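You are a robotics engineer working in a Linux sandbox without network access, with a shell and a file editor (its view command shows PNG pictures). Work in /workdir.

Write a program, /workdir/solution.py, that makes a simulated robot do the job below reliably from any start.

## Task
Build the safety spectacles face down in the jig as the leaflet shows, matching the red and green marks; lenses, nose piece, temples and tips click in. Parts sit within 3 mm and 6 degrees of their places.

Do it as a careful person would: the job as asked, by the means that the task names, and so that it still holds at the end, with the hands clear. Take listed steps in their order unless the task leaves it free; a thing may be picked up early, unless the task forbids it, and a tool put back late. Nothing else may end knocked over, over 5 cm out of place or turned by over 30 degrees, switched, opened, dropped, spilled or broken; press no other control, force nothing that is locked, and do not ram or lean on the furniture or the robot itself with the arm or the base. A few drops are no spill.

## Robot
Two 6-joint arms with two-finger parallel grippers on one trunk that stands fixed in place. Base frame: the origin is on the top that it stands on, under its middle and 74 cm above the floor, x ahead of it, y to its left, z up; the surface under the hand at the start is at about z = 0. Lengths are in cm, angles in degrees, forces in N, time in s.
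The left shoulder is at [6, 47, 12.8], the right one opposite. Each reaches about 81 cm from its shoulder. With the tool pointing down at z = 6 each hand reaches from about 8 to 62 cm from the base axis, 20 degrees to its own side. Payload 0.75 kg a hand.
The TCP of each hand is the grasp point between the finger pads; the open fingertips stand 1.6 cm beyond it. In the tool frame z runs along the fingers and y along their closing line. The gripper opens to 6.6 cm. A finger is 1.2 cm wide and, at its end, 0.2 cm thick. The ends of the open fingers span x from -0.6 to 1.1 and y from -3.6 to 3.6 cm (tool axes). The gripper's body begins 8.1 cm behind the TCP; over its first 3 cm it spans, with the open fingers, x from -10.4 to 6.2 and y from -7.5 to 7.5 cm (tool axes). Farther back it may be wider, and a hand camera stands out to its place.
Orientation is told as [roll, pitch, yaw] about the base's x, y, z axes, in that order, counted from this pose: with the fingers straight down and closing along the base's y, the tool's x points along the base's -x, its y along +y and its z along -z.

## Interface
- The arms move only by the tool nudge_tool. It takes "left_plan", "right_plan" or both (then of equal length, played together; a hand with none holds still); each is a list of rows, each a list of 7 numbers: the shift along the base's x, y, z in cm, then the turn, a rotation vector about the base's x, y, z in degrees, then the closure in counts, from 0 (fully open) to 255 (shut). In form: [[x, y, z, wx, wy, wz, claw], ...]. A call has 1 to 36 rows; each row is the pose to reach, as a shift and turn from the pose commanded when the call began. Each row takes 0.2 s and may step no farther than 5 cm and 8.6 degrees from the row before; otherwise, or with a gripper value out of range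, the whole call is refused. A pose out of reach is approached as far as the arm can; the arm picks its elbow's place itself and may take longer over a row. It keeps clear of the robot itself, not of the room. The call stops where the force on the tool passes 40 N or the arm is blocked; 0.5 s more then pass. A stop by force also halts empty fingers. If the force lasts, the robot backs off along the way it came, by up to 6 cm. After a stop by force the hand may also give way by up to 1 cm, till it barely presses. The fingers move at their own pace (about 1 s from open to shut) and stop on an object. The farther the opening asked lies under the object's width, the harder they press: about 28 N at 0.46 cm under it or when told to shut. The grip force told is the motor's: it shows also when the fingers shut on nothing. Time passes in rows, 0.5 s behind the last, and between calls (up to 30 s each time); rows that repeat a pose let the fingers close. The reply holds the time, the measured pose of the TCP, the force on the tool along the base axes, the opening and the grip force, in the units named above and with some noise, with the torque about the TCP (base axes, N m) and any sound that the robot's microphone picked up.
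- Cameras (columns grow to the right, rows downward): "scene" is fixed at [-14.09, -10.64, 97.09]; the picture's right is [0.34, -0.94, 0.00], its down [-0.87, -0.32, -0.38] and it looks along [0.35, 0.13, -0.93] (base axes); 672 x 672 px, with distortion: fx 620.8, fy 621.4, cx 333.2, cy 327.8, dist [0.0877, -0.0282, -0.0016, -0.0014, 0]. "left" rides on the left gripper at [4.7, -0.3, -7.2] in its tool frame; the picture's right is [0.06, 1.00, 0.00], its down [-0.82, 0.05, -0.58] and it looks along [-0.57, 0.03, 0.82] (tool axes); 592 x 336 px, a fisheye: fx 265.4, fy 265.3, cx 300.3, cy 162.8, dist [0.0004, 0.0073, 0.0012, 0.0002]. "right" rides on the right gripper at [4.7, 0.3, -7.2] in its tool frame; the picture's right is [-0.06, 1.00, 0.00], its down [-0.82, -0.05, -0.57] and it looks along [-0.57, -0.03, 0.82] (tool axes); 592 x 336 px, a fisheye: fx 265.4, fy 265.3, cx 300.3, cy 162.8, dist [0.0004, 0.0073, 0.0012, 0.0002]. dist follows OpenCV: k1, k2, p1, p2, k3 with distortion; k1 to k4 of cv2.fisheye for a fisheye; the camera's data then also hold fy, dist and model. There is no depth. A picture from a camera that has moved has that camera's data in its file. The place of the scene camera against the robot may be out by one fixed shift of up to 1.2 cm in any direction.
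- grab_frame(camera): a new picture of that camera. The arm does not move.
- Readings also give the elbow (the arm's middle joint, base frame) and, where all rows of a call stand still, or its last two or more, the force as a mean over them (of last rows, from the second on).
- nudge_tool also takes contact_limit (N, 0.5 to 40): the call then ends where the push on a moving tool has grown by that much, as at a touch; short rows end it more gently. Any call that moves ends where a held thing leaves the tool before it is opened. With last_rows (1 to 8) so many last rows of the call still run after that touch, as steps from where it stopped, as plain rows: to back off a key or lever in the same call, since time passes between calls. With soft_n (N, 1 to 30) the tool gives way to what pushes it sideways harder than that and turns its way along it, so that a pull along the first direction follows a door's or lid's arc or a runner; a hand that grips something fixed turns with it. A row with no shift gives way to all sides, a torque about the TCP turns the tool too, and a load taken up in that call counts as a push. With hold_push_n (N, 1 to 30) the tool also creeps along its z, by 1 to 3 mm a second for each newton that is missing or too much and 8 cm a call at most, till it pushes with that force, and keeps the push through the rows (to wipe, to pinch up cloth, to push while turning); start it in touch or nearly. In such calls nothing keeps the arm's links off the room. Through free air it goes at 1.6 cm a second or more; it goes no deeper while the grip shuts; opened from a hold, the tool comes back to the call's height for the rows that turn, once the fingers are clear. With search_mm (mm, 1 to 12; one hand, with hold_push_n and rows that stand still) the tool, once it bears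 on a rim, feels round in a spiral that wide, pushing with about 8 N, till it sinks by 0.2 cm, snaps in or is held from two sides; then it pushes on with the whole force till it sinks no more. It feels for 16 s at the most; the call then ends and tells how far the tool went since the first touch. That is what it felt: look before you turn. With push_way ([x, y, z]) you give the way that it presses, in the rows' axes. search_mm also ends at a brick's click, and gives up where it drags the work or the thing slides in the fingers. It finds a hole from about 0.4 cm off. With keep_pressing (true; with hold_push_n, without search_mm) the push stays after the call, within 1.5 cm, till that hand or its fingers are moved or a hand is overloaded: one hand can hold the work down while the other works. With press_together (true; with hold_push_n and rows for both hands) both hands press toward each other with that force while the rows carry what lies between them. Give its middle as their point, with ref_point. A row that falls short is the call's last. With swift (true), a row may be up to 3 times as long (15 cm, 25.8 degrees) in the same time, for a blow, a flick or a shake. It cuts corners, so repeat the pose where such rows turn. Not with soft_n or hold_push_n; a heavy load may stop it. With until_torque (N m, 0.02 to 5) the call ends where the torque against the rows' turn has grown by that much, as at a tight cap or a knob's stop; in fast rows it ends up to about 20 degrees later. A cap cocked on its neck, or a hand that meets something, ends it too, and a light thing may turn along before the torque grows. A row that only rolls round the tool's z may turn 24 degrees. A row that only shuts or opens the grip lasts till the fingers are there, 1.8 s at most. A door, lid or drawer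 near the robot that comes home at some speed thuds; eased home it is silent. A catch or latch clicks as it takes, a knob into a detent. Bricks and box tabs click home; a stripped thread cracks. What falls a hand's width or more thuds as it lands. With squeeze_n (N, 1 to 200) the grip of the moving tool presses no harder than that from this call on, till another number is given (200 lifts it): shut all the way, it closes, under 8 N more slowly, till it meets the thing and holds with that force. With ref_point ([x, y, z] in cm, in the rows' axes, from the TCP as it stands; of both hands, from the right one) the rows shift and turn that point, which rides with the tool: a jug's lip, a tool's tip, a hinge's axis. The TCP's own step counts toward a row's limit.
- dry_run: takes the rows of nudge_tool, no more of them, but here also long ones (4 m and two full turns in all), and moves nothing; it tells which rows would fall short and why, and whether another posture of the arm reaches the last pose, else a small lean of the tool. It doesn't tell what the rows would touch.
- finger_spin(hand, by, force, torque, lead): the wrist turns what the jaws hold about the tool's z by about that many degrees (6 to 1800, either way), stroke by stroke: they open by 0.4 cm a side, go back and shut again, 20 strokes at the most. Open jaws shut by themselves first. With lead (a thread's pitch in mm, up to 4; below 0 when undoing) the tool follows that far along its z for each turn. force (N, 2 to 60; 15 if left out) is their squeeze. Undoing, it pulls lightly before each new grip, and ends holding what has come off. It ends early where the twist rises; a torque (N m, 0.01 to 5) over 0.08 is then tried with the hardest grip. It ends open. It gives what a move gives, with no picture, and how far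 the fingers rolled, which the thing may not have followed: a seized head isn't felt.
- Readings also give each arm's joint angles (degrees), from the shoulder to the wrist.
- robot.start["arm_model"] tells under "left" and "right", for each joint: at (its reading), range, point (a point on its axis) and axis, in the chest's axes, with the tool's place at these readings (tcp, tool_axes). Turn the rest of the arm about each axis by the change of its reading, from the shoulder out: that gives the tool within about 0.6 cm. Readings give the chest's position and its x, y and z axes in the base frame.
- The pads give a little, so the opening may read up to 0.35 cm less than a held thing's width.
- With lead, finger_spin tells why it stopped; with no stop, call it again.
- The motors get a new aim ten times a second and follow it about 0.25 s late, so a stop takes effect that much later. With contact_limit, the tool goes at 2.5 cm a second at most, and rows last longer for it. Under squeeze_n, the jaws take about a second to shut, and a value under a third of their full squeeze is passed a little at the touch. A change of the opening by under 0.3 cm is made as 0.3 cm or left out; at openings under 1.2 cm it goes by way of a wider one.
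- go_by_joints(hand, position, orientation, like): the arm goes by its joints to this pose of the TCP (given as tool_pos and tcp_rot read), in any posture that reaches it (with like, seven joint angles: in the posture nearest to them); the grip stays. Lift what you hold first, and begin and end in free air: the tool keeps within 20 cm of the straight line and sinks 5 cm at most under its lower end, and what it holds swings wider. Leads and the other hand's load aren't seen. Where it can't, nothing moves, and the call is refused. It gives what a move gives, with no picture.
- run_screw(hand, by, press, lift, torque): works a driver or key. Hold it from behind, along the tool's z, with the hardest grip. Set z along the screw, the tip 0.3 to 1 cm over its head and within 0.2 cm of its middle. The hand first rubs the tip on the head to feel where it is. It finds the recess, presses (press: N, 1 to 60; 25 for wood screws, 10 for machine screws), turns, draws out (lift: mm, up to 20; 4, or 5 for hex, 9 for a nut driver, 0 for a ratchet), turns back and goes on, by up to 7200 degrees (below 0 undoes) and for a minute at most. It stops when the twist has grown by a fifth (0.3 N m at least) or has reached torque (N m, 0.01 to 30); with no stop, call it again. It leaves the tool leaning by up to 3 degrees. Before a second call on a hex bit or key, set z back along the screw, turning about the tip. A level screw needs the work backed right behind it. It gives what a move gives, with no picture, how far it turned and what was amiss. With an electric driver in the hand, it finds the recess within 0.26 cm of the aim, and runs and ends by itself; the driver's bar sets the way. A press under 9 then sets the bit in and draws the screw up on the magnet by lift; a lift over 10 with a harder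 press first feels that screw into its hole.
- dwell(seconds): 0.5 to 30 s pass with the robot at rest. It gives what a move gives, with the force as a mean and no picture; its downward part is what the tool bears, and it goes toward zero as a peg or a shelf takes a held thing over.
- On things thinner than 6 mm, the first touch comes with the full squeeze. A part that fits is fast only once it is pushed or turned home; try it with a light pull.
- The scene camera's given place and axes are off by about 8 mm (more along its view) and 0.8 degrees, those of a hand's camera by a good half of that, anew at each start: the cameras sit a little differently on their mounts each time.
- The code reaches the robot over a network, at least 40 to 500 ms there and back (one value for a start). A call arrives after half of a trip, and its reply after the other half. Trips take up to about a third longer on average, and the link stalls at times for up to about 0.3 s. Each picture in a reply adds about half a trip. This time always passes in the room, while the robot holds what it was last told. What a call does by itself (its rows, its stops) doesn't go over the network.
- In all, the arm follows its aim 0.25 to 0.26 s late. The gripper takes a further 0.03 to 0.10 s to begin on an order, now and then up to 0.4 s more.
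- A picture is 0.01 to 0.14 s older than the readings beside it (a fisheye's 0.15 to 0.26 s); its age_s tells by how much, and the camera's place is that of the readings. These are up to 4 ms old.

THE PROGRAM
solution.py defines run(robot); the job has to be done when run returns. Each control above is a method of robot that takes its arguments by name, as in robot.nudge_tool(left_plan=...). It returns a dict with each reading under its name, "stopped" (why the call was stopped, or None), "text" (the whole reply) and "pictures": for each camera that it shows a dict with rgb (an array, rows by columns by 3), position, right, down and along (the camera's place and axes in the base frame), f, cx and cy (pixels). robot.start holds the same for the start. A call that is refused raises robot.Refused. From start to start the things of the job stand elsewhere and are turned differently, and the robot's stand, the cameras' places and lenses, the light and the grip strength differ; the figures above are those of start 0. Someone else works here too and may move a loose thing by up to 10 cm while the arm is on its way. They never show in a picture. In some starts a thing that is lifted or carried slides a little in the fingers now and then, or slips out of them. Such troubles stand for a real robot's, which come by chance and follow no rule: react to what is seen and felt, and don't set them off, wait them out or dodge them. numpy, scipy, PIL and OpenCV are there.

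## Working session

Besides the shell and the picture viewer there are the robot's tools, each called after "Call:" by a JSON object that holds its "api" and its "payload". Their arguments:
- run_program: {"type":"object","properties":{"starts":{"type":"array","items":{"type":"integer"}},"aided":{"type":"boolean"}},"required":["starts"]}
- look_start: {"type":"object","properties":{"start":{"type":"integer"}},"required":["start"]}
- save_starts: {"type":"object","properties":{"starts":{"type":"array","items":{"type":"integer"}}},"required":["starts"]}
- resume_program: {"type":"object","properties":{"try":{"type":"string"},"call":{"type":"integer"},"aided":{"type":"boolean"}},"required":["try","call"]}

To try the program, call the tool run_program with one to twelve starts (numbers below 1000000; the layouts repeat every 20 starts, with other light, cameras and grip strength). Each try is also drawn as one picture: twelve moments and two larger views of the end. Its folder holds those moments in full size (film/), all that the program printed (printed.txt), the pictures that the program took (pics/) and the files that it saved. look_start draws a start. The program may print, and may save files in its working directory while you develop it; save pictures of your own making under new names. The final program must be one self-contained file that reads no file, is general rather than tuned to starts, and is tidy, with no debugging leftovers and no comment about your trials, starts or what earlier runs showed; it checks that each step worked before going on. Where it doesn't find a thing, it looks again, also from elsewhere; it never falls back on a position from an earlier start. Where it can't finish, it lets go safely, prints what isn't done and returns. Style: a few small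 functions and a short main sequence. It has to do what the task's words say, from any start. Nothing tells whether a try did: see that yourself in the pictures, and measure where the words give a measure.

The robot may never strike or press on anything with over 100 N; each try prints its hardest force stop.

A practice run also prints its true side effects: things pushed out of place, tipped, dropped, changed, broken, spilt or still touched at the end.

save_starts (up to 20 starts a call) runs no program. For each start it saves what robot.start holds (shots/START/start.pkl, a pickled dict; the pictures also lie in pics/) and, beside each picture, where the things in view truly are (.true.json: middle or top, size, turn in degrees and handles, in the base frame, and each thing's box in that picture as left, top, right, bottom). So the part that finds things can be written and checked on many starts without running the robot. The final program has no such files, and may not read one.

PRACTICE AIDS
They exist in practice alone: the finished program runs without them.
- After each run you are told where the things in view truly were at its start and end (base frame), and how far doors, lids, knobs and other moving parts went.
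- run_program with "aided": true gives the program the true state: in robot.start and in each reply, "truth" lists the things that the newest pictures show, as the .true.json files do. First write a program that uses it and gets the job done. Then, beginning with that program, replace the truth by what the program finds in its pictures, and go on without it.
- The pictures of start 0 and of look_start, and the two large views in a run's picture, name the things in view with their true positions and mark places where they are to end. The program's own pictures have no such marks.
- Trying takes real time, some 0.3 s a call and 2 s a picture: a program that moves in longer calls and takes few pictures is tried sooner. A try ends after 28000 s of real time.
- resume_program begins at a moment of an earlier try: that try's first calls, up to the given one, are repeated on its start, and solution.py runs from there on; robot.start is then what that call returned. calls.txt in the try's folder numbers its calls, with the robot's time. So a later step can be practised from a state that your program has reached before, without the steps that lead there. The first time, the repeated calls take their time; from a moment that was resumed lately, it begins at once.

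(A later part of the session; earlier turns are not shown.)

View /tmp/a.png

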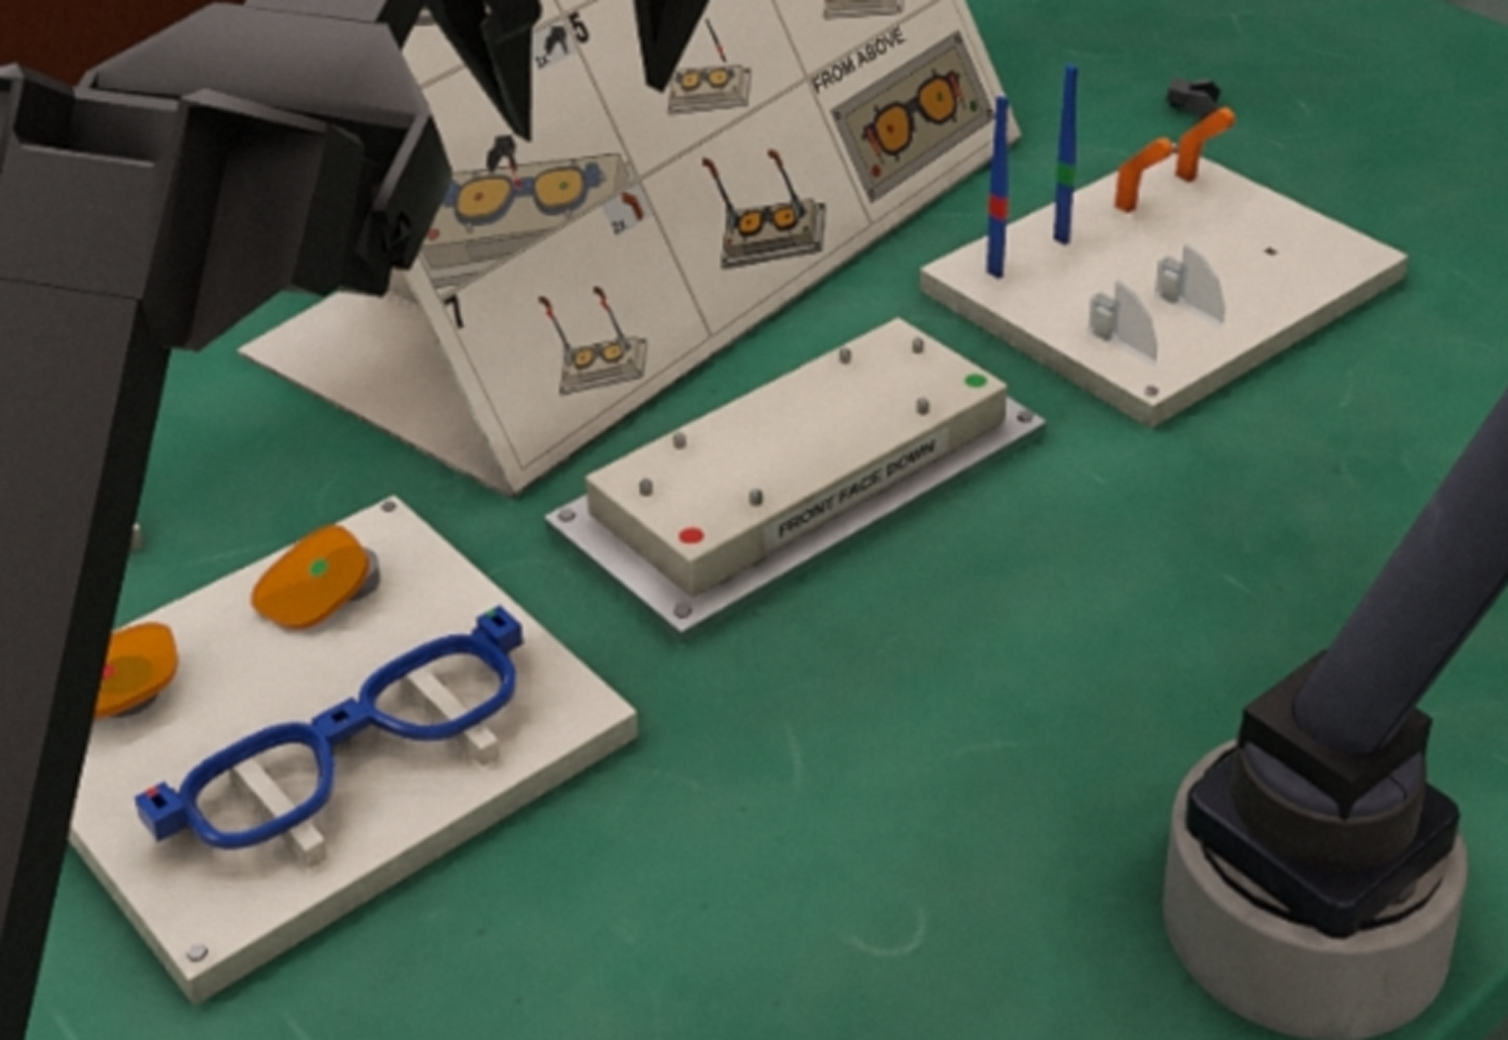

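View /tmp/g12.png

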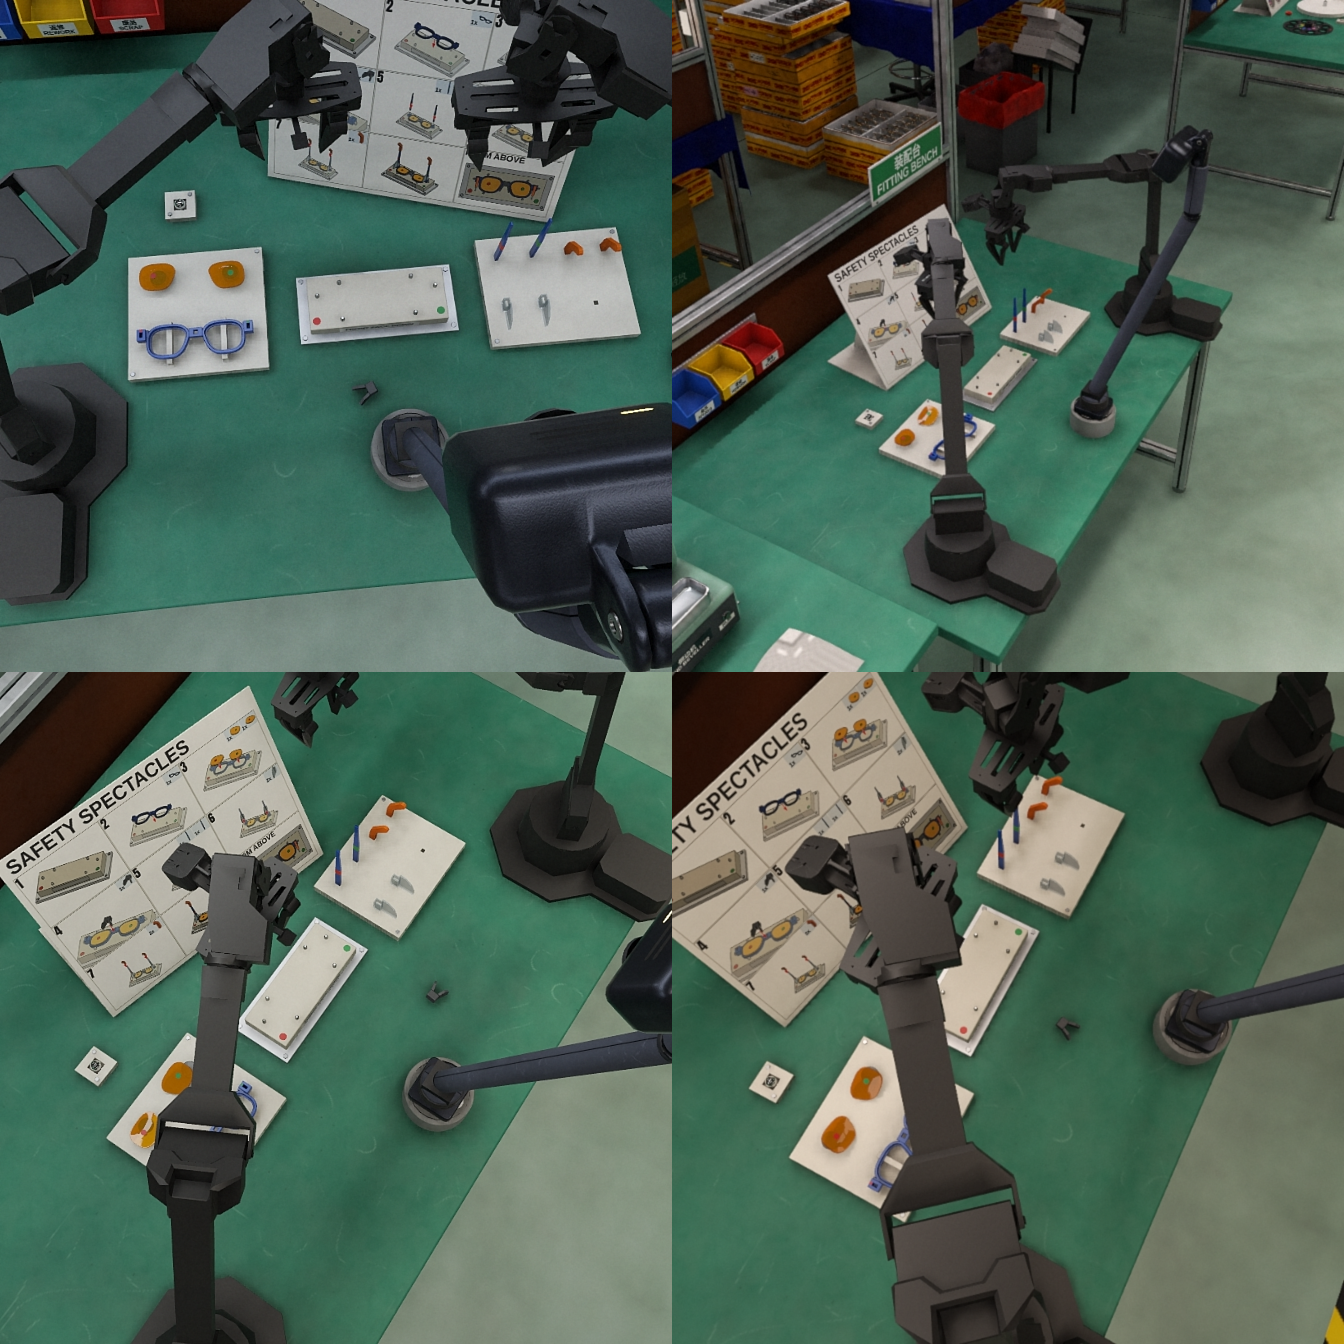

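View /tmp/g16.png

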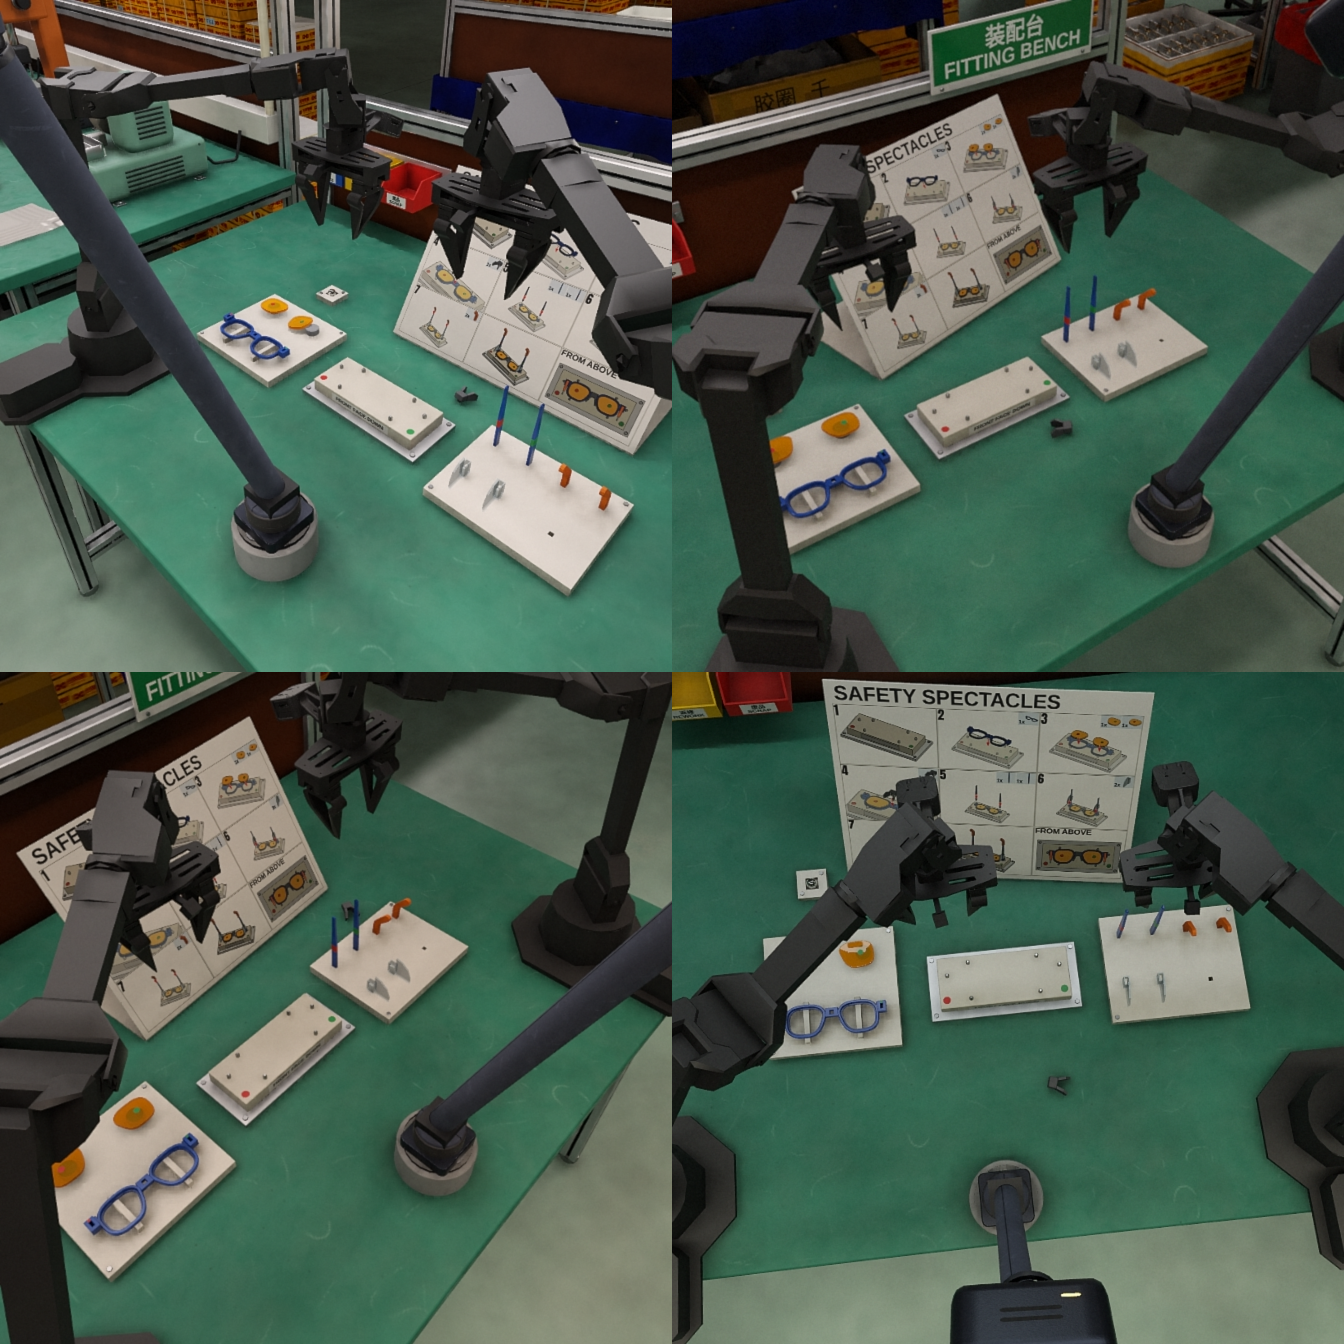

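```bash
mkdir -p /workdir/dev; cd /workdir; cat > dev/base.py <<'EOF'
import numpy as np, cv2, pickle, time
from scipy.spatial.transform import Rotation as Rot
R0 = np.diag([-1., 1., -1.])
def rv(v): return Rot.from_rotvec(np.radians(v)).as_matrix()
def rvec(R): return np.degrees(Rot.from_matrix(R).as_rotvec())
def rpy(a): return Rot.from_euler('xyz', a, degrees=True).as_matrix() @ R0
def to_rpy(R): return Rot.from_matrix(R @ R0).as_euler('xyz', degrees=True)
LOG=[]
class Arm:
    def __init__(s, robot, side):
        s.robot=robot; s.side=side; s.read(robot.start)
        s.cp=s.p.copy(); s.cR=s.R.copy(); s.claw=0
    def read(s, r):
        s.r=r
        s.p=np.array(r[s.side+'_tool_pos'],float); s.R=rpy(r[s.side+'_tcp_rot'])
        s.F=np.array(r[s.side+'_contact_force']); s.w=r[s.side+'_grip_width']
    def go(s, p=None, R=None, claw=None, step=3., astep=7., hold=1, **kw):
        p=s.cp if p is None else np.array(p,float); R=s.cR if R is None else R
        if claw is not None: s.claw=claw
        while True:
            d=p-s.cp; w=rvec(R@s.cR.T)
            n=max(1,int(np.ceil(max(np.linalg.norm(d)/step, np.linalg.norm(w)/astep))))
            m=min(n,36-hold)
            rows=[[*(d*k/n),*(w*k/n),s.claw] for k in range(1,m+1)]
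            rows+= [rows[-1]]*hold
            r=s.robot.nudge_tool(**{s.side+'_plan':[[float(x) for x in q] for q in rows]}, **kw)
            s.cp=s.cp+d*m/n; s.cR=rv(w*m/n)@s.cR
            s.read(r)
            if r['stopped']: print('STOP',r['stopped'])
            if m==n or r['stopped']: break
        return r
    def show(s,tag=''):
        print(tag,s.side,'t',s.r['time_s'],'cmd',s.cp.round(2),to_rpy(s.cR).round(1),'err',(s.p-s.cp).round(2),rvec(s.R@s.cR.T).round(1),'F',s.F,'w',s.w)
    def snap(s,tag,cam=None):
        r=s.robot.grab_frame(camera=cam or s.side)
        LOG.append((tag,s.side,s.cp.copy(),s.cR.copy(),r))
        return r
def dump(): pickle.dump(LOG,open('log.pkl','wb'))
EOF
cat > dev/e1.py <<'EOF'
def run(robot):
    L=Arm(robot,'left'); Rr=Arm(robot,'right')
    print(robot.start.get('truth'))
    r=L.go(L.cp+[-8,20,3]); print(r['text']); print(r.keys(), r['pictures'].keys()); L.show()
    Rr.go([25,-15,27]); Rr.show()
    # leaflet
    for z,x in [(25,38),(17,35),(15,30)]:
        for y in (-22,-10,2):
            Rr.go([x,y,z], rpy([0,-20,0])); Rr.show(); r=Rr.snap('leaf')
    print(r['text'])
    Rr.go([25,-15,27],rpy([0,0,0]))
    Rr.snap('scene','scene')
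    dump()
EOF
cat dev/base.py dev/e1.py > solution.py
```

```text
(no output)
```

Call:
{"api": "run_program", "payload": {"starts": [0], "aided": true}}

```text
start 0: the program ran to its end; ended at 25 s after 22 calls; force stops 0; side effects: none; picture: runs/002_start0/film.png
truly, at the start (base frame, cm): frame front middle [22.5, 27.0, 3.0], turned -90.0 degrees; side shield middle [22.1, -15.5, 3.2], turned -90.0 degrees; side shield middle [22.1, -20.5, 3.2], turned -90.0 degrees; red-dot lens middle [32.0, 32.0, 2.8], turned -90.0 degrees; red-band temple middle [31.0, -15.5, 6.2], turned -90.0 degrees; ear tip middle [29.9, -25.5, 4.0], turned -90.0 degrees; green-dot lens middle [32.2, 22.0, 2.8], turned -92.0 degrees; green-band temple middle [31.0, -20.5, 6.2], turned -90.0 degrees; ear tip middle [29.9, -30.5, 4.0], turned -90.0 degrees; nose piece middle [30.6, -38.3, 0.8], turned 94.0 degrees; leaflet middle [51.0, -10.6, 13.3], turned -93.0 degrees; steel test ball middle [44.0, 29.0, 1.2], turned -90.0 degrees
truly, at the end (base frame, cm): frame front middle [22.5, 27.0, 3.0], turned -90.0 degrees; side shield middle [22.1, -15.5, 3.2], turned -90.0 degrees; side shield middle [22.1, -20.5, 3.2], turned -90.0 degrees; red-dot lens middle [32.0, 32.0, 2.8], turned -90.0 degrees; red-band temple middle [31.0, -15.5, 6.2], turned -90.0 degrees; ear tip middle [29.9, -25.5, 4.0], turned -90.0 degrees; green-dot lens middle [32.2, 22.0, 2.8], turned -92.0 degrees; green-band temple middle [31.0, -20.5, 6.2], turned -90.0 degrees; ear tip middle [29.9, -30.5, 4.0], turned -90.0 degrees; nose piece middle [30.6, -38.3, 0.8], turned 94.0 degrees; steel test ball middle [44.0, 29.0, 1.2], turned -90.0 degrees; leaflet middle [51.0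, -10.6, 13.3], turned -93.0 degrees
e_s: 2.4
left_tool_pos: [25.61, 31.18, 25.62]
left_tcp_rot: [0.4, 0.5, -0.1]
left_contact_force: [3.6, -3.7, 2.6]
left_wrist_torque: [-0.1, -0.16, 0.07]
left_grip_width: 6.61
left_finger_force: 0.0
left_joint angles: [38.9, -19.6, 0.0, 104.8, 0.0, 95.5, 38.7]
left_elbow: [2.49, 49.79, 43.11]
right_tool_pos: [32.13, -14.99, 27.58]
right_tcp_rot: [-0.4, 0.4, 0.1]
right_contact_force: [-0.5, -0.9, -0.9]
right_wrist_torque: [0.03, -0.02, 0.0]
right_grip_width: 6.61
right_finger_force: 0.1
right_joint angles: [50.8, 12.5, 0.0, 64.5, 0.1, 103.6, 50.6]
right_elbow: [13.8, -37.5, 40.81]
left joints allow a turn about the tool's z of: [210.0, -130.0]
chest position: [-0.02, 0.02, 12.8]
chest axes: [[1.0, 0.0, 0.0], [0.0, 1.0, 0.0], [0.0, 0.0, 1.0]]
dict_keys(['stopped', 'text', 'time_s', 'left_tool_pos', 'left_tcp_rot', 'left_contact_force', 'left_wrist_torque', 'left_grip_width', 'left_finger_force', 'left_joint angles', 'left_elbow', 'right_tool_pos', 'right_tcp_rot', 'right_contact_force', 'right_wrist_torque', 'right_grip_width', 'right_finger_force', 'right_joint angles', 'right_elbow', "left joints allow a turn about the tool's z of", 'chest position', 'chest axes', 'truth', 'pictures']) dict_keys([])
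 left t 2.4 cmd [25.48 31.59 25.25] [ 0.6  0.4 -0.1] err [ 0.13 -0.41  0.37] [-0.2  0.1  0. ] F [ 3.6 -3.7  2.6] w 6.61
 right t 3.8 cmd [ 25. -15.  27.] [-0.4  0.4  0.1] err [ 0.    0.21 -0.51] [-0.9  0.4  0. ] F [3.9 5.6 2.8] w 6.61
 right t 5.7 cmd [ 38. -22.  25.] [  0. -20.  -0.] err [-0.18  0.31 -0.45] [-0.5  1.1  0.3] F [3.  4.7 2.5] w 6.61
 right t 7.4 cmd [ 38. -10.  25.] [ -0. -20.   0.] err [-0.23 -0.19  0.04] [0.1 0.2 0.5] F [-3.9 -6.4 -4.3] w 6.61
 right t 9.1 cmd [38.  2. 25.] [ -0. -20.   0.] err [-0.02 -3.04 -0.33] [ 0.4 -0.1  0.2] F [-1.3 -2.4 -1. ] w 6.61
 right t 12.1 cmd [ 35. -22.  17.] [ -0. -20.   0.] err [-0.33 -3.11 -0.6 ] [-0.2  0.5  0.2] F [3.4 3.9 1.2] w 6.61
 right t 13.9 cmd [ 35. -10.  17.] [ -0. -20.   0.] err [-0.53 -3.63 -0.03] [0.4 0.  0.2] F [-2.1 -5.8 -1.8] w 6.61
 right t 15.7 cmd [35.  2. 17.] [ -0. -20.   0.] err [-0.41 -3.43 -0.14] [0.2 0.  0.4] F [-3.7 -7.9 -2.2] w 6.61
 right t 18.5 cmd [ 30. -22.  15.] [ -0. -20.   0.] err [-0.43 -3.29 -0.38] [-0.2  0.3  0.2] F [3.  5.4 0.3] w 6.61
 right t 20.2 cmd [ 30. -10.  15.] [ -0. -20.   0.] err [-0.48 -3.57  0.14] [ 0.5 -0.2  0.3] F [-2.5 -5.2 -1.2] w 6.61
 right t 22.0 cmd [30.  2. 15.] [ -0. -20.   0.] err [-0.51 -3.4  -0.15] [ 0.1 -0.4  0.3] F [-2.6 -6.5 -2.2] w 6.61
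taken
```

```bash
cd /workdir; ls -R runs/002_start0 | head -80; cat runs/002_start0/calls.txt; head -c 3500 runs/002_start0/printed.txt
```

```text
runs/002_start0:
calls.txt
film
film.png
log.pkl
pics
printed.txt
solution.py

runs/002_start0/film:
00_0s.png
01_6s.png
02_6s.png
03_12s.png
04_12s.png
05_18s.png
06_18s.png
07_25s.png
08_25s.png
09_25s.png
10_25s.png
11_25s.png

runs/002_start0/pics:
000_left.json
000_left.png
000_right.json
000_right.png
000_scene.json
000_scene.png
005_right.json
005_right.png
007_right.json
007_right.png
009_right.json
009_right.png
012_right.json
012_right.png
014_right.json
014_right.png
016_right.json
016_right.png
019_right.json
019_right.png
021_right.json
021_right.png
023_right.json
023_right.png
026_scene.json
026_scene.png
1 2.4 s nudge_tool
2 3.8 s nudge_tool
3 5.7 s nudge_tool
4 5.8 s grab_frame
5 7.4 s nudge_tool
6 7.5 s grab_frame
7 9.1 s nudge_tool
8 9.2 s grab_frame
9 12.1 s nudge_tool
10 12.2 s grab_frame
11 13.9 s nudge_tool
12 14.0 s grab_frame
13 15.7 s nudge_tool
14 15.8 s grab_frame
15 18.5 s nudge_tool
16 18.6 s grab_frame
17 20.2 s nudge_tool
18 20.4 s grab_frame
19 22.0 s nudge_tool
20 22.1 s grab_frame
21 24.6 s nudge_tool
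22 24.7 s grab_frame
[{'name': 'frame front', 'centre': [22.5, 27.0, 3.0], 'size': [15.6, 4.8, 1.1], 'yaw': -90.0, 'tilt': 0, 'foot_top_z': [2.4, 3.5]}, {'name': 'side shield', 'centre': [22.1, -15.5, 3.2], 'size': [0.8, 4.0, 3.6], 'yaw': -90.0, 'tilt': 0, 'foot_top_z': [1.4, 5.0]}, {'name': 'side shield', 'centre': [22.1, -20.5, 3.2], 'size': [0.8, 4.0, 3.6], 'yaw': -90.0, 'tilt': 0, 'foot_top_z': [1.4, 5.0]}, {'name': 'red-dot lens', 'centre': [32.0, 32.0, 2.8], 'size': [4.9, 3.9, 0.5], 'yaw': -90.0, 'tilt': 0, 'foot_top_z': [2.6, 3.1]}, {'name': 'red-band temple', 'centre': [31.0, -15.5, 6.2], 'size': [0.4, 0.9, 11.2], 'yaw': -90.0, 'tilt': 0, 'foot_top_z': [0.6, 11.8]}, {'name': 'ear tip', 'centre': [29.9, -25.5, 4.0], 'size': [0.7, 3.0, 5.2], 'yaw': -90.0, 'tilt': 3, 'foot_top_z': [1.3, 6.7]}, {'name': 'green-dot lens', 'centre': [32.2, 22.0, 2.8], 'size': [4.9, 3.9, 0.5], 'yaw': -92.0, 'tilt': 0, 'foot_top_z': [2.6, 3.1]}, {'name': 'green-band temple', 'centre': [31.0, -20.5, 6.2], 'size': [0.4, 0.9, 11.2], 'yaw': -90.0, 'tilt': 0, 'foot_top_z': [0.6, 11.8]}, {'name': 'ear tip', 'centre': [29.9, -30.5, 4.0], 'size': [0.7, 3.0, 5.2], 'yaw': -90.0, 'tilt': 3, 'foot_top_z': [1.3, 6.7]}, {'name': 'nose piece', 'centre': [30.6, -38.3, 0.8], 'size': [2.7, 3.0, 2.0], 'yaw': 94.0, 'tilt': 14, 'foot_top_z': [-0.5, 2.1]}, {'name': 'leaflet', 'centre': [51.0, -10.6, 13.3], 'size': [42.0, 19.3, 26.5], 'yaw': -93.0, 'tilt': 0, 'foot_top_z': [0.0, 26.5]}, {'name': 'steel test ball', 'centre': [44.0, 29.0, 1.2], 'size': [1.6, 1.6, 1.6], 'yaw': -90.0, 'tilt': 0, 'foot_top_z': [0.4, 2.0]}]
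time_s: 2.4
left_tool_pos: [25.61, 31.18, 25.62]
left_tcp_rot: [0.4, 0.5, -0.1]
left_contact_force: [3.6, -3.7, 2.6]
left_wrist_torque: [-0.1, -0.16, 0.07]
left_grip_width: 6.61
left_finger_force: 0.0
left_joint angles: [38.9, -19.6, 0.0, 104.8, 0.0, 95.5, 38.7]
left_elbow: [2.49, 49.79, 43.11]
right_tool_pos: [32.13, -14.99, 27.58]
right_tcp_rot: [-0.4, 0.4, 0.1]
right_contact_force: [-0.5, -0.9, -0.9]
right_wrist_torque: [0.03, -0.02, 0.0]
right_grip_width: 6.61
right_finger_force: 0.1
right_joint angles: [50.8, 12.5, 0.0, 64.5, 0.1, 103.6, 50.6]
right_elbow: [13.8, -37.5, 40.81]
left joints allow a turn about the tool's z of: [210.0, -130.0]
chest position: [-0.02, 0.02, 12.8]
chest axes: [[1.0, 0.0, 0.0], [0.0, 1.0, 0.0], [0.0, 0.0, 1.0]]
dict_keys(['stopped', 'text', 'time_s', 'left_tool_pos', 'left_tcp_rot', 'left_contact_force', 'left_wrist_torque', 'left_grip_width', 'left_finger_force', 'left_joint angles', 'left_elbow', 'right_tool_pos', 'right_tcp_rot', 'right_contact_force', 'right_wrist_torque', 'right_grip_width', 'right_finger_force', 'right_joint angles', 'right_elbow', "left joints allow a turn about the tool's z of", 'chest position', 'chest axes', 'truth', 'pictures']) dict_keys([])
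 left t 2.4 cmd [25.48 31.59 25.25] [ 0.6  0.4 -0.1] err [ 0.13 -0.41  0.37] [-0.2  0.1  0. ] F [ 3.6 -3.7  2.6] w 6.61
 right t 3.8 cmd [ 25. -15.  27.] [-0.4  0.4  0.1] err [ 0.    0.21 -0.51] [-0.9  0.4  0. ] F [3.9 5.6 2.8] w 6.61
 right t 5.7 cmd [ 38. -22.  25.] [  0. -20.  -0.] err [-0.18  0.31 -0.45] [-0.5  1.1  0.3] F [3.  4.7 2.5] w 6.61
 right t 7.4 cmd [ 38. -10.  25.] [ -0. -20.   0.] err [-0.23 -0.19  0.04] [0.1 0.2 0.5] F [-3.9 -6.4 -4.3] w 6.61
 right t 9.1 cmd [38.  2. 25.] [ -0. -20.   0.] err [-0.02 -3.04 -0.33] [ 0.4 -0.1  0.2] F [-1.3 -2.4 -1. ] w 6.61
 right t 12.1 cmd [ 35. -22.  17.] [ -0. -20.   0.] err [-0.33 -3.11 -0.6 ] [-0.2  0.5  0.2] F [3.4 3.9 1.2] w 6.6
```

View /workdir/runs/002_start0/film.png

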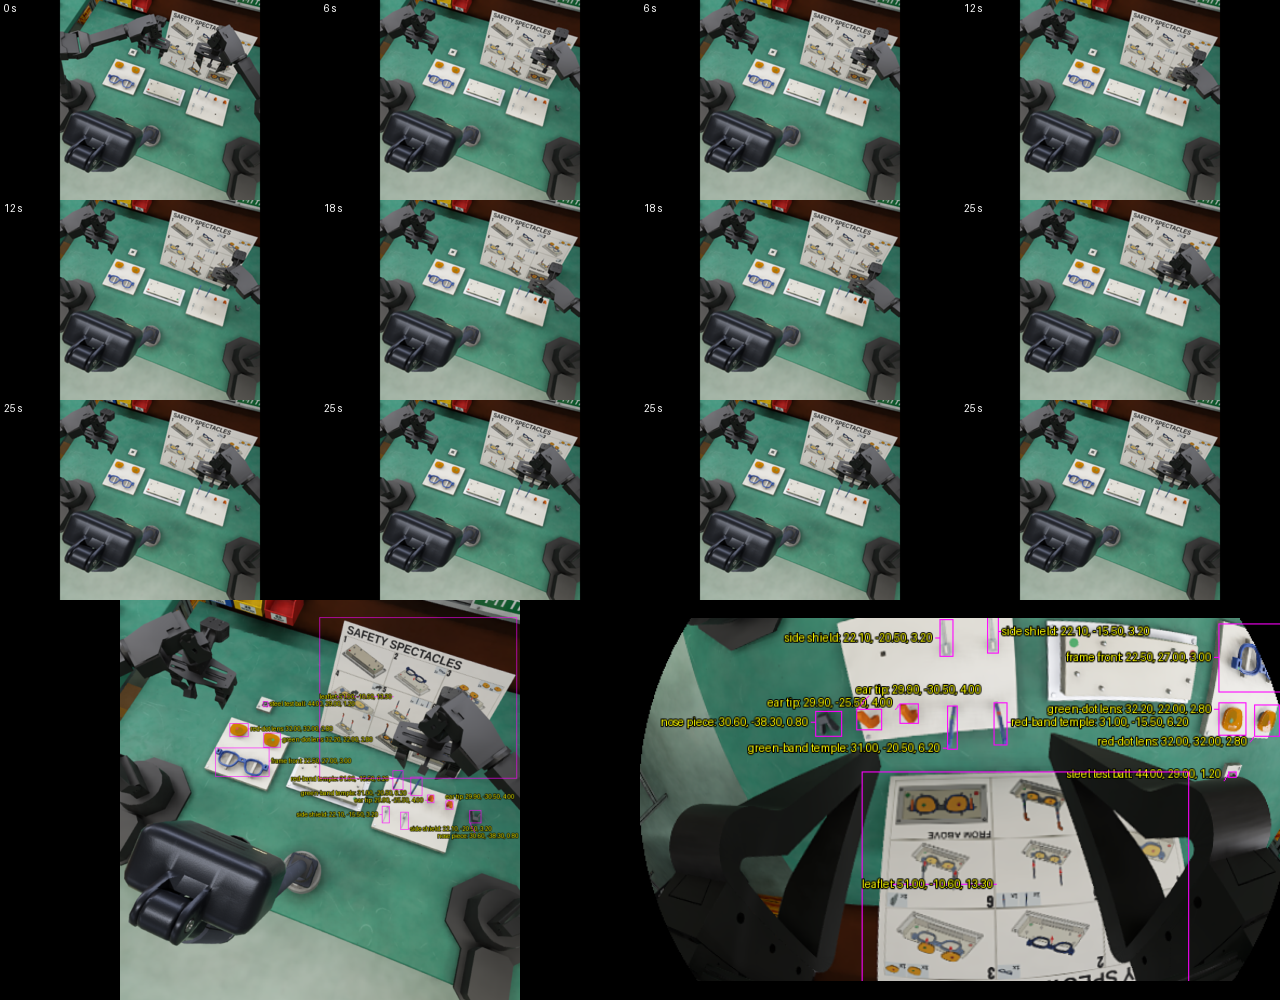

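```bash
cd /workdir; cat > dev/sheet.py <<'EOF'
import sys,cv2,numpy as np,glob
def sheet(files,out,cols=2,scale=1.0,rot=True,crop=None):
    ims=[]
    for f in files:
        im=cv2.imread(f) if isinstance(f,str) else f
        if crop: im=im[crop[1]:crop[3],crop[0]:crop[2]]
        if rot and im.shape[0]!=672: im=im[::-1,::-1]
        im=cv2.resize(im,None,fx=scale,fy=scale,interpolation=cv2.INTER_CUBIC)
        if isinstance(f,str): cv2.putText(im,f.split('/')[-1][:-4],(4,14),0,0.5,(0,255,255),1)
        ims.append(im)
    h=max(i.shape[0] for i in ims); w=max(i.shape[1] for i in ims)
    rows=(len(ims)+cols-1)//cols
    S=np.zeros((rows*h,cols*w,3),np.uint8)
    for k,im in enumerate(ims): S[k//cols*h:k//cols*h+im.shape[0],k%cols*w:k%cols*w+im.shape[1]]=im
    cv2.imwrite(out,S)
if __name__=='__main__':
    sheet(sys.argv[4:],sys.argv[1],int(sys.argv[2]),float(sys.argv[3]))
EOF
python3 dev/sheet.py /tmp/a.png 3 1.1 $(ls runs/002_start0/pics/0[0-2]*_right.png | tail -9)
```

```text
(no output)
```

View /tmp/a.png

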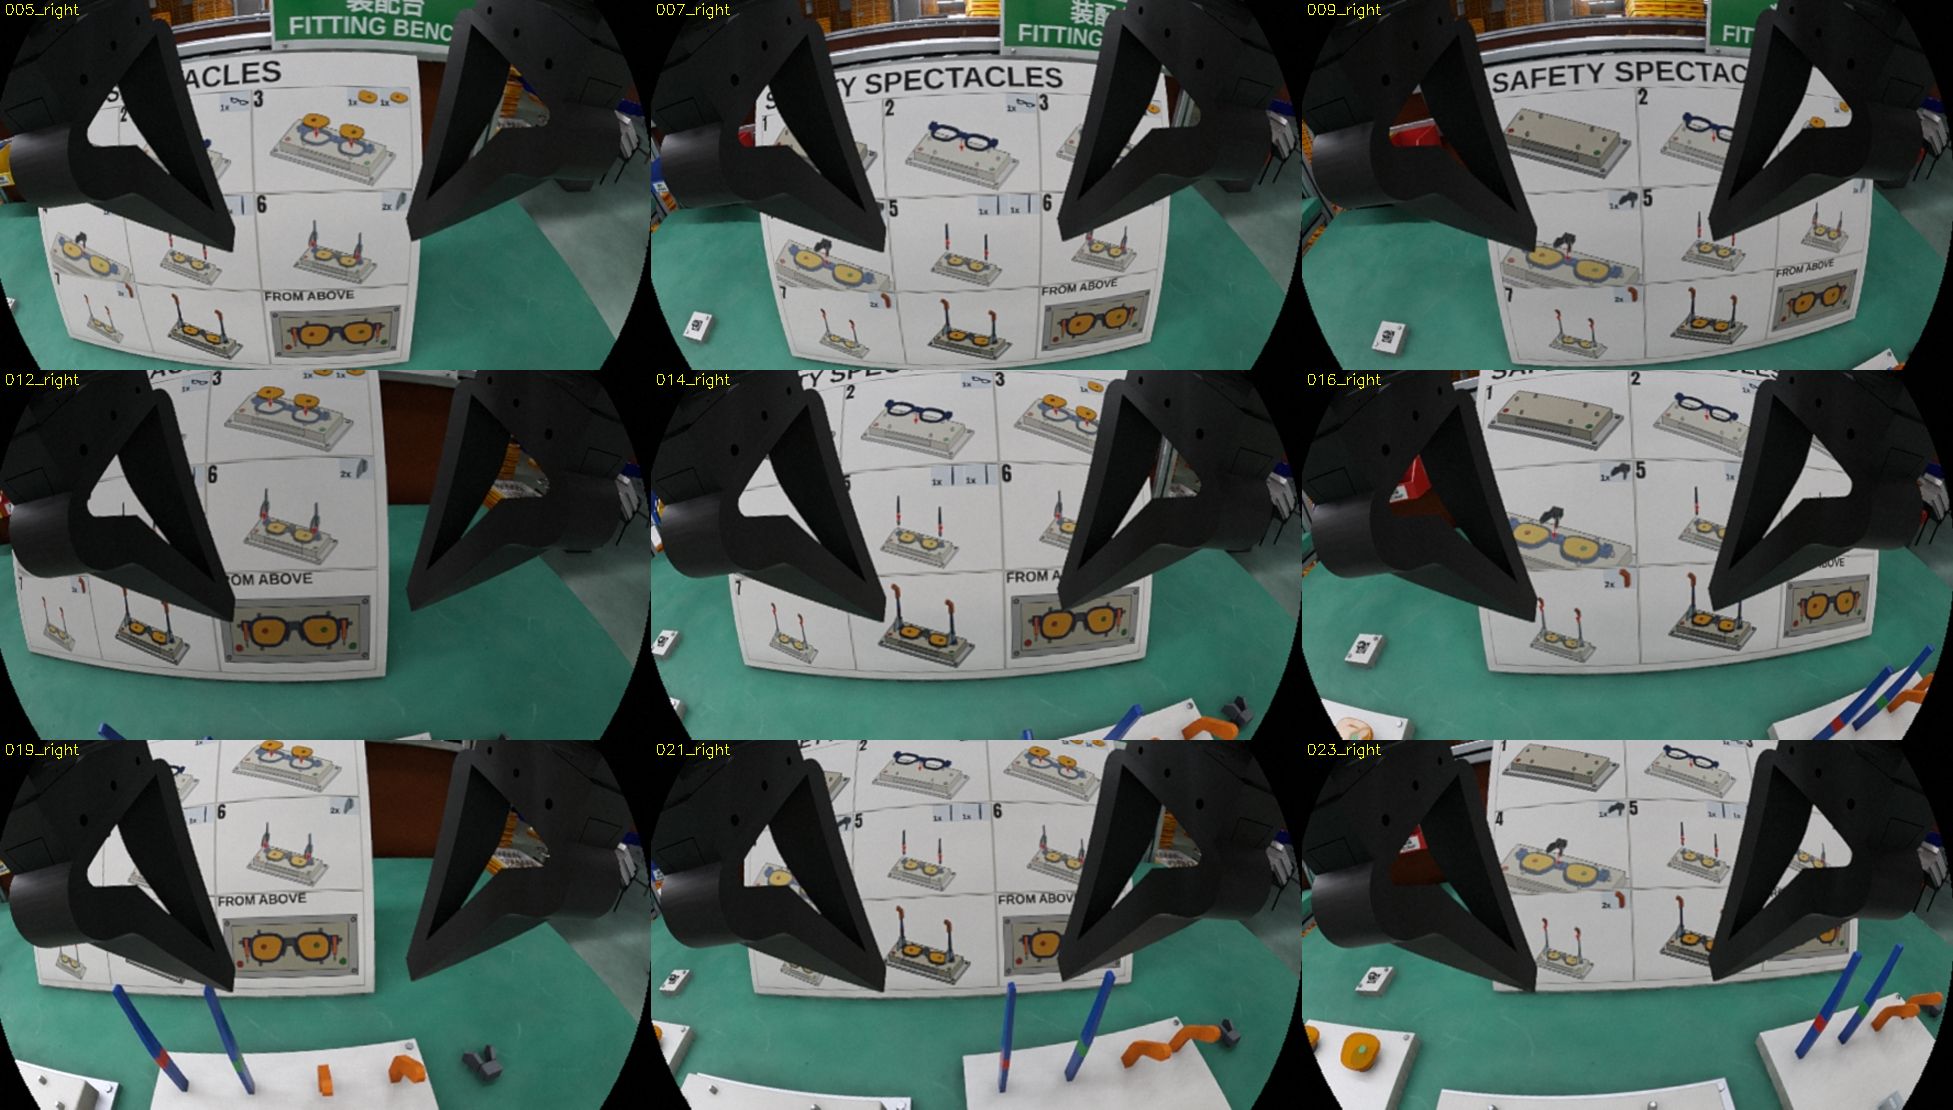

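```bash
cd /workdir; cat > dev/e2.py <<'EOF'
def view(A,tag,pt,ang,off=(0.,0.,3.5)):
    R=rpy(ang); p=np.array(pt)-R@np.array(off)
    A.go(p,R,hold=2); A.show(tag); return A.snap(tag)
def run(robot):
    L=Arm(robot,'left'); Rr=Arm(robot,'right')
    L.go([24,33,20],rpy([0,0,0]))
    Rr.go([25,-18,24],rpy([0,0,0]))
    # left tray
    for pt in ([22.5,27,3.5],[22.5,33.5,3.5],[22.5,20.5,3.5],[32,32,3],[32,22,3]):
        view(L,'left',pt,[0,0,0],(0,0,3))
        view(L,'left',pt,[0,25,0],(0,0,3))
    view(L,'left',[32,22,4],[0,0,-60],(0,0,3))
    view(L,'left',[32,22,4],[0,-30,-60],(0,0,3))
    view(L,'left',[22.5,22,4],[0,-30,-60],(0,0,3))
    view(L,'left',[22.5,22,8],[0,0,0],(0,0,3))
    for pt in ([26,9,3.5],[26,3,3.5],[26,-3,3.5]):
        view(L,'jig',pt,[0,0,0],(0,0,3))
        view(L,'jig',pt,[0,25,0],(0,0,6))
    L.go([26,3,15],rpy([0,0,0]))
    L.go([24,33,20],rpy([0,0,0]))
    # leaflet
    Rr.go([32,-22,20],rpy([0,-20,0]))
    for p in ([42,-22,12],[42,-10,12],[42,-3,12],[38.5,-3,6],[38.5,-10,6],[38,-22,6]):
        Rr.go(p,rpy([0,-20,0])); Rr.show('leaf'); Rr.snap('leaf')
    Rr.go([38,-22,20],rpy([0,-20,0]))
    Rr.go([25,-22,20],rpy([0,0,0]))
    dump()
EOF
cat dev/base.py dev/e2.py > solution.py; python3 - <<'EOF'
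import cv2
im=cv2.imread('/workdir/runs/002_start0/pics/026_scene.png')
cv2.imwrite('/tmp/a.png',cv2.resize(im[150:450,120:640],None,fx=3,fy=3,interpolation=cv2.INTER_CUBIC))
EOF
```

```text
(no output)
```

```bash
cd /workdir; python3 - <<'EOF'
import numpy as np,cv2,json
# rough leaflet geometry + jig position from the scene picture
c=json.load(open('shots/0/pics/000_scene.json'))
K=np.array([[c['f'],0,c['cx']],[0,c['fy'],c['cy']],[0,0,1]])
def ray(u,v):
    x=cv2.undistortPoints(np.array([[[u,v]]],float),K,np.array(c['dist']))[0,0]
    return np.array(c['right'])*x[0]+np.array(c['down'])*x[1]+np.array(c['along'])
def hit(u,v,z):
    d=ray(u,v); p=np.array(c['position']); return (p+d*(z-p[2])/d[2]).round(1)
print('leaf',hit(335,215,0),hit(565,298,0),hit(377,35,26.5),hit(663,124,26.5))
print('dots',hit(297,300,2.5),hit(395,334,2.5))
print('lens',hit(199,217,3),hit(255,236,3),hit(522,384,1.5))
EOF
```

```text
leaf [43.7 10.2 -0. ] [ 41.6 -32.3  -0. ] [58.9  9.2 26.5] [ 56.6 -32.9  26.5]
dots [24.6 10.   2.5] [24.4 -7.3  2.5]
lens [33.3 31.7  3. ] [33.2 21.1  3. ] [ 23.6 -28.8   1.5]
```

```bash
cd /workdir; sed -i 's/for p in (\[42,-22,12\].*/for p in ([44,-22,14],[44,-12,14],[43,-4,12],[41.5,-4,9.5],[41.5,-12,9.5],[41,-22,9.5]):/' dev/e2.py; cat dev/base.py dev/e2.py > solution.py
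```

```text
(no output)
```

Call:
{"api": "run_program", "payload": {"starts": [0], "aided": true}}

```text
start 0: the program ran to its end; ended at 66 s after 59 calls; force stops 0; side effects: none; picture: runs/003_start0/film.png
truly, at the start (base frame, cm): frame front middle [22.5, 27.0, 3.0], turned -90.0 degrees; side shield middle [22.1, -15.5, 3.2], turned -90.0 degrees; side shield middle [22.1, -20.5, 3.2], turned -90.0 degrees; red-dot lens middle [32.0, 32.0, 2.8], turned -90.0 degrees; red-band temple middle [31.0, -15.5, 6.2], turned -90.0 degrees; ear tip middle [29.9, -25.5, 4.0], turned -90.0 degrees; green-dot lens middle [32.2, 22.0, 2.8], turned -92.0 degrees; green-band temple middle [31.0, -20.5, 6.2], turned -90.0 degrees; ear tip middle [29.9, -30.5, 4.0], turned -90.0 degrees; nose piece middle [30.6, -38.3, 0.8], turned 94.0 degrees; leaflet middle [51.0, -10.6, 13.3], turned -93.0 degrees; steel test ball middle [44.0, 29.0, 1.2], turned -90.0 degrees
truly, at the end (base frame, cm): frame front middle [22.5, 27.0, 3.0], turned -90.0 degrees; side shield middle [22.1, -15.5, 3.2], turned -90.0 degrees; side shield middle [22.1, -20.5, 3.2], turned -90.0 degrees; red-dot lens middle [32.0, 32.0, 2.8], turned -90.0 degrees; red-band temple middle [31.0, -15.5, 6.2], turned -90.0 degrees; ear tip middle [29.9, -25.5, 4.0], turned -90.0 degrees; green-dot lens middle [32.2, 22.0, 2.8], turned -92.0 degrees; green-band temple middle [31.0, -20.5, 6.2], turned -90.0 degrees; ear tip middle [29.9, -30.5, 4.0], turned -90.0 degrees; nose piece middle [30.6, -38.3, 0.8], turned 94.0 degrees; steel test ball middle [44.0, 29.0, 1.2], turned -90.0 degrees; leaflet middle [51.0, -10.6, 13.3], turned -93.0 degrees
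.9 cmd [23.77 20.5   6.22] [-0. 25. -0.] err [-0.33  0.42  0.67] [-0.4 -0.7  0.3] F [-4.2  3.9 -1.3] w 6.61
left left t 18.0 cmd [32. 32.  6.] [-0.  0.  0.] err [-0.24 -0.03  0.14] [-0.3  0.8  0. ] F [ 4.5 -3.4 -0.7] w 6.61
left left t 20.0 cmd [33.27 32.    5.72] [-0. 25. -0.] err [-0.42  0.18  0.67] [-0.7 -0.6  0.6] F [-4.9  1.7  0.2] w 6.61
left left t 21.9 cmd [32. 22.  6.] [-0.  0.  0.] err [-0.46  0.42 -0.29] [0.2 0.7 0.1] F [ 4.6 -2.5 -0.3] w 6.61
left left t 23.9 cmd [33.27 22.    5.72] [-0. 25. -0.] err [-0.37  0.3   0.48] [-0.4 -0.5  0.5] F [-4.5  3.2  0.7] w 6.61
left left t 27.1 cmd [32. 22.  7.] [  0.   0. -60.] err [-0.01  0.35 -0.34] [0.3 2.4 0.5] F [ 4.9 -3.7 -1.6] w 6.61
left left t 29.3 cmd [31.25 23.3   6.6 ] [  0. -30. -60.] err [-0.29  0.04 -0.04] [-0.2  1.8 -0.8] F [ 4.8 -2.8 -0.8] w 6.61
left left t 31.3 cmd [21.75 23.3   6.6 ] [  0. -30. -60.] err [0.04 0.12 0.39] [-0.1  1.2 -0.5] F [ 3.8 -3.4 -0.7] w 6.61
left left t 34.5 cmd [22.5 22.  11. ] [0. 0. 0.] err [-0.32  0.29  0.51] [-0.3 -0.7 -0.6] F [-3.2  2.6 -1.5] w 6.61
jig left t 36.6 cmd [26.   9.   6.5] [ 0.  0. -0.] err [-0.11  0.63  0.62] [-0.3 -0.6 -0.2] F [-1.8  4.6 -0.2] w 6.61
jig left t 38.6 cmd [28.54  9.    8.94] [ 0. 25.  0.] err [-0.27  0.36  0.38] [-0.3 -0.5  0.3] F [-3.7  4.1 -0.2] w 6.61
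jig left t 40.6 cmd [26.   3.   6.5] [-0.  0. -0.] err [-0.02  0.34 -0.07] [ 0.1 -0.2  0.1] F [ 2.8 -3.9  0.4] w 6.61
jig left t 42.5 cmd [28.54  3.    8.94] [ 0. 25.  0.] err [-0.2   0.43  0.28] [ 0.  -0.6  0.5] F [-4.8  6.7 -0.5] w 6.61
jig left t 44.5 cmd [26.  -3.   6.5] [-0.  0. -0.] err [0.   0.59 0.42] [ 0.1 -0.1  0. ] F [-2.7  6.9 -0.6] w 6.61
jig left t 46.5 cmd [28.54 -3.    8.94] [ 0. 25.  0.] err [-0.04  0.1   0.12] [ 0.  -0.6  0.1] F [-4.9  8.  -1.3] w 6.61
leaf right t 54.6 cmd [ 44. -22.  14.] [ -0. -20.   0.] err [-0.46 -0.35  0.09] [0.3 0.2 0.2] F [-4.2 -2.8 -0.8] w 6.61
leaf right t 56.4 cmd [ 44. -12.  14.] [ -0. -20.   0.] err [-0.22 -0.31 -0.03] [0.4 0.1 0.3] F [-3.8 -5.4 -1.4] w 6.61
leaf right t 58.0 cmd [43. -4. 12.] [ -0. -20.   0.] err [-0.26 -0.36 -0.12] [0.3 0.1 0.3] F [-4.7 -7.4 -1.4] w 6.61
leaf right t 59.2 cmd [41.5 -4.   9.5] [ -0. -20.   0.] err [-0.16 -0.05 -0.59] [-0.1  0.2  0.2] F [2.8 3.1 2.6] w 6.61
leaf right t 60.8 cmd [ 41.5 -12.    9.5] [ -0. -20.   0.] err [-0.45 -0.05 -1.29] [-0.9  1.1  0.2] F [ 4.3  5.  -0.8] w 6.61
leaf right t 62.5 cmd [ 41.  -22.    9.5] [ -0. -20.   0.] err [-0.35 -0.22 -1.  ] [-0.5  0.9  0.2] F [5.  4.5 0.1] w 6.61
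```

```bash
cd /workdir; P=runs/003_start0/pics; python3 dev/sheet.py /tmp/a.png 2 1.6 $(ls $P/0*_right.png | tail -6);  python3 dev/sheet.py /tmp/b.png 2 1.6 $(ls $P/0*_left.png | tail -n +2 | head -6); python3 dev/sheet.py /tmp/c.png 2 1.6 $(ls $P/0*_left.png | tail -n +8 | head -8); python3 dev/sheet.py /tmp/d.png 2 1.6 $(ls $P/0*_left.png | tail -n 6)
```

```text
(no output)
```

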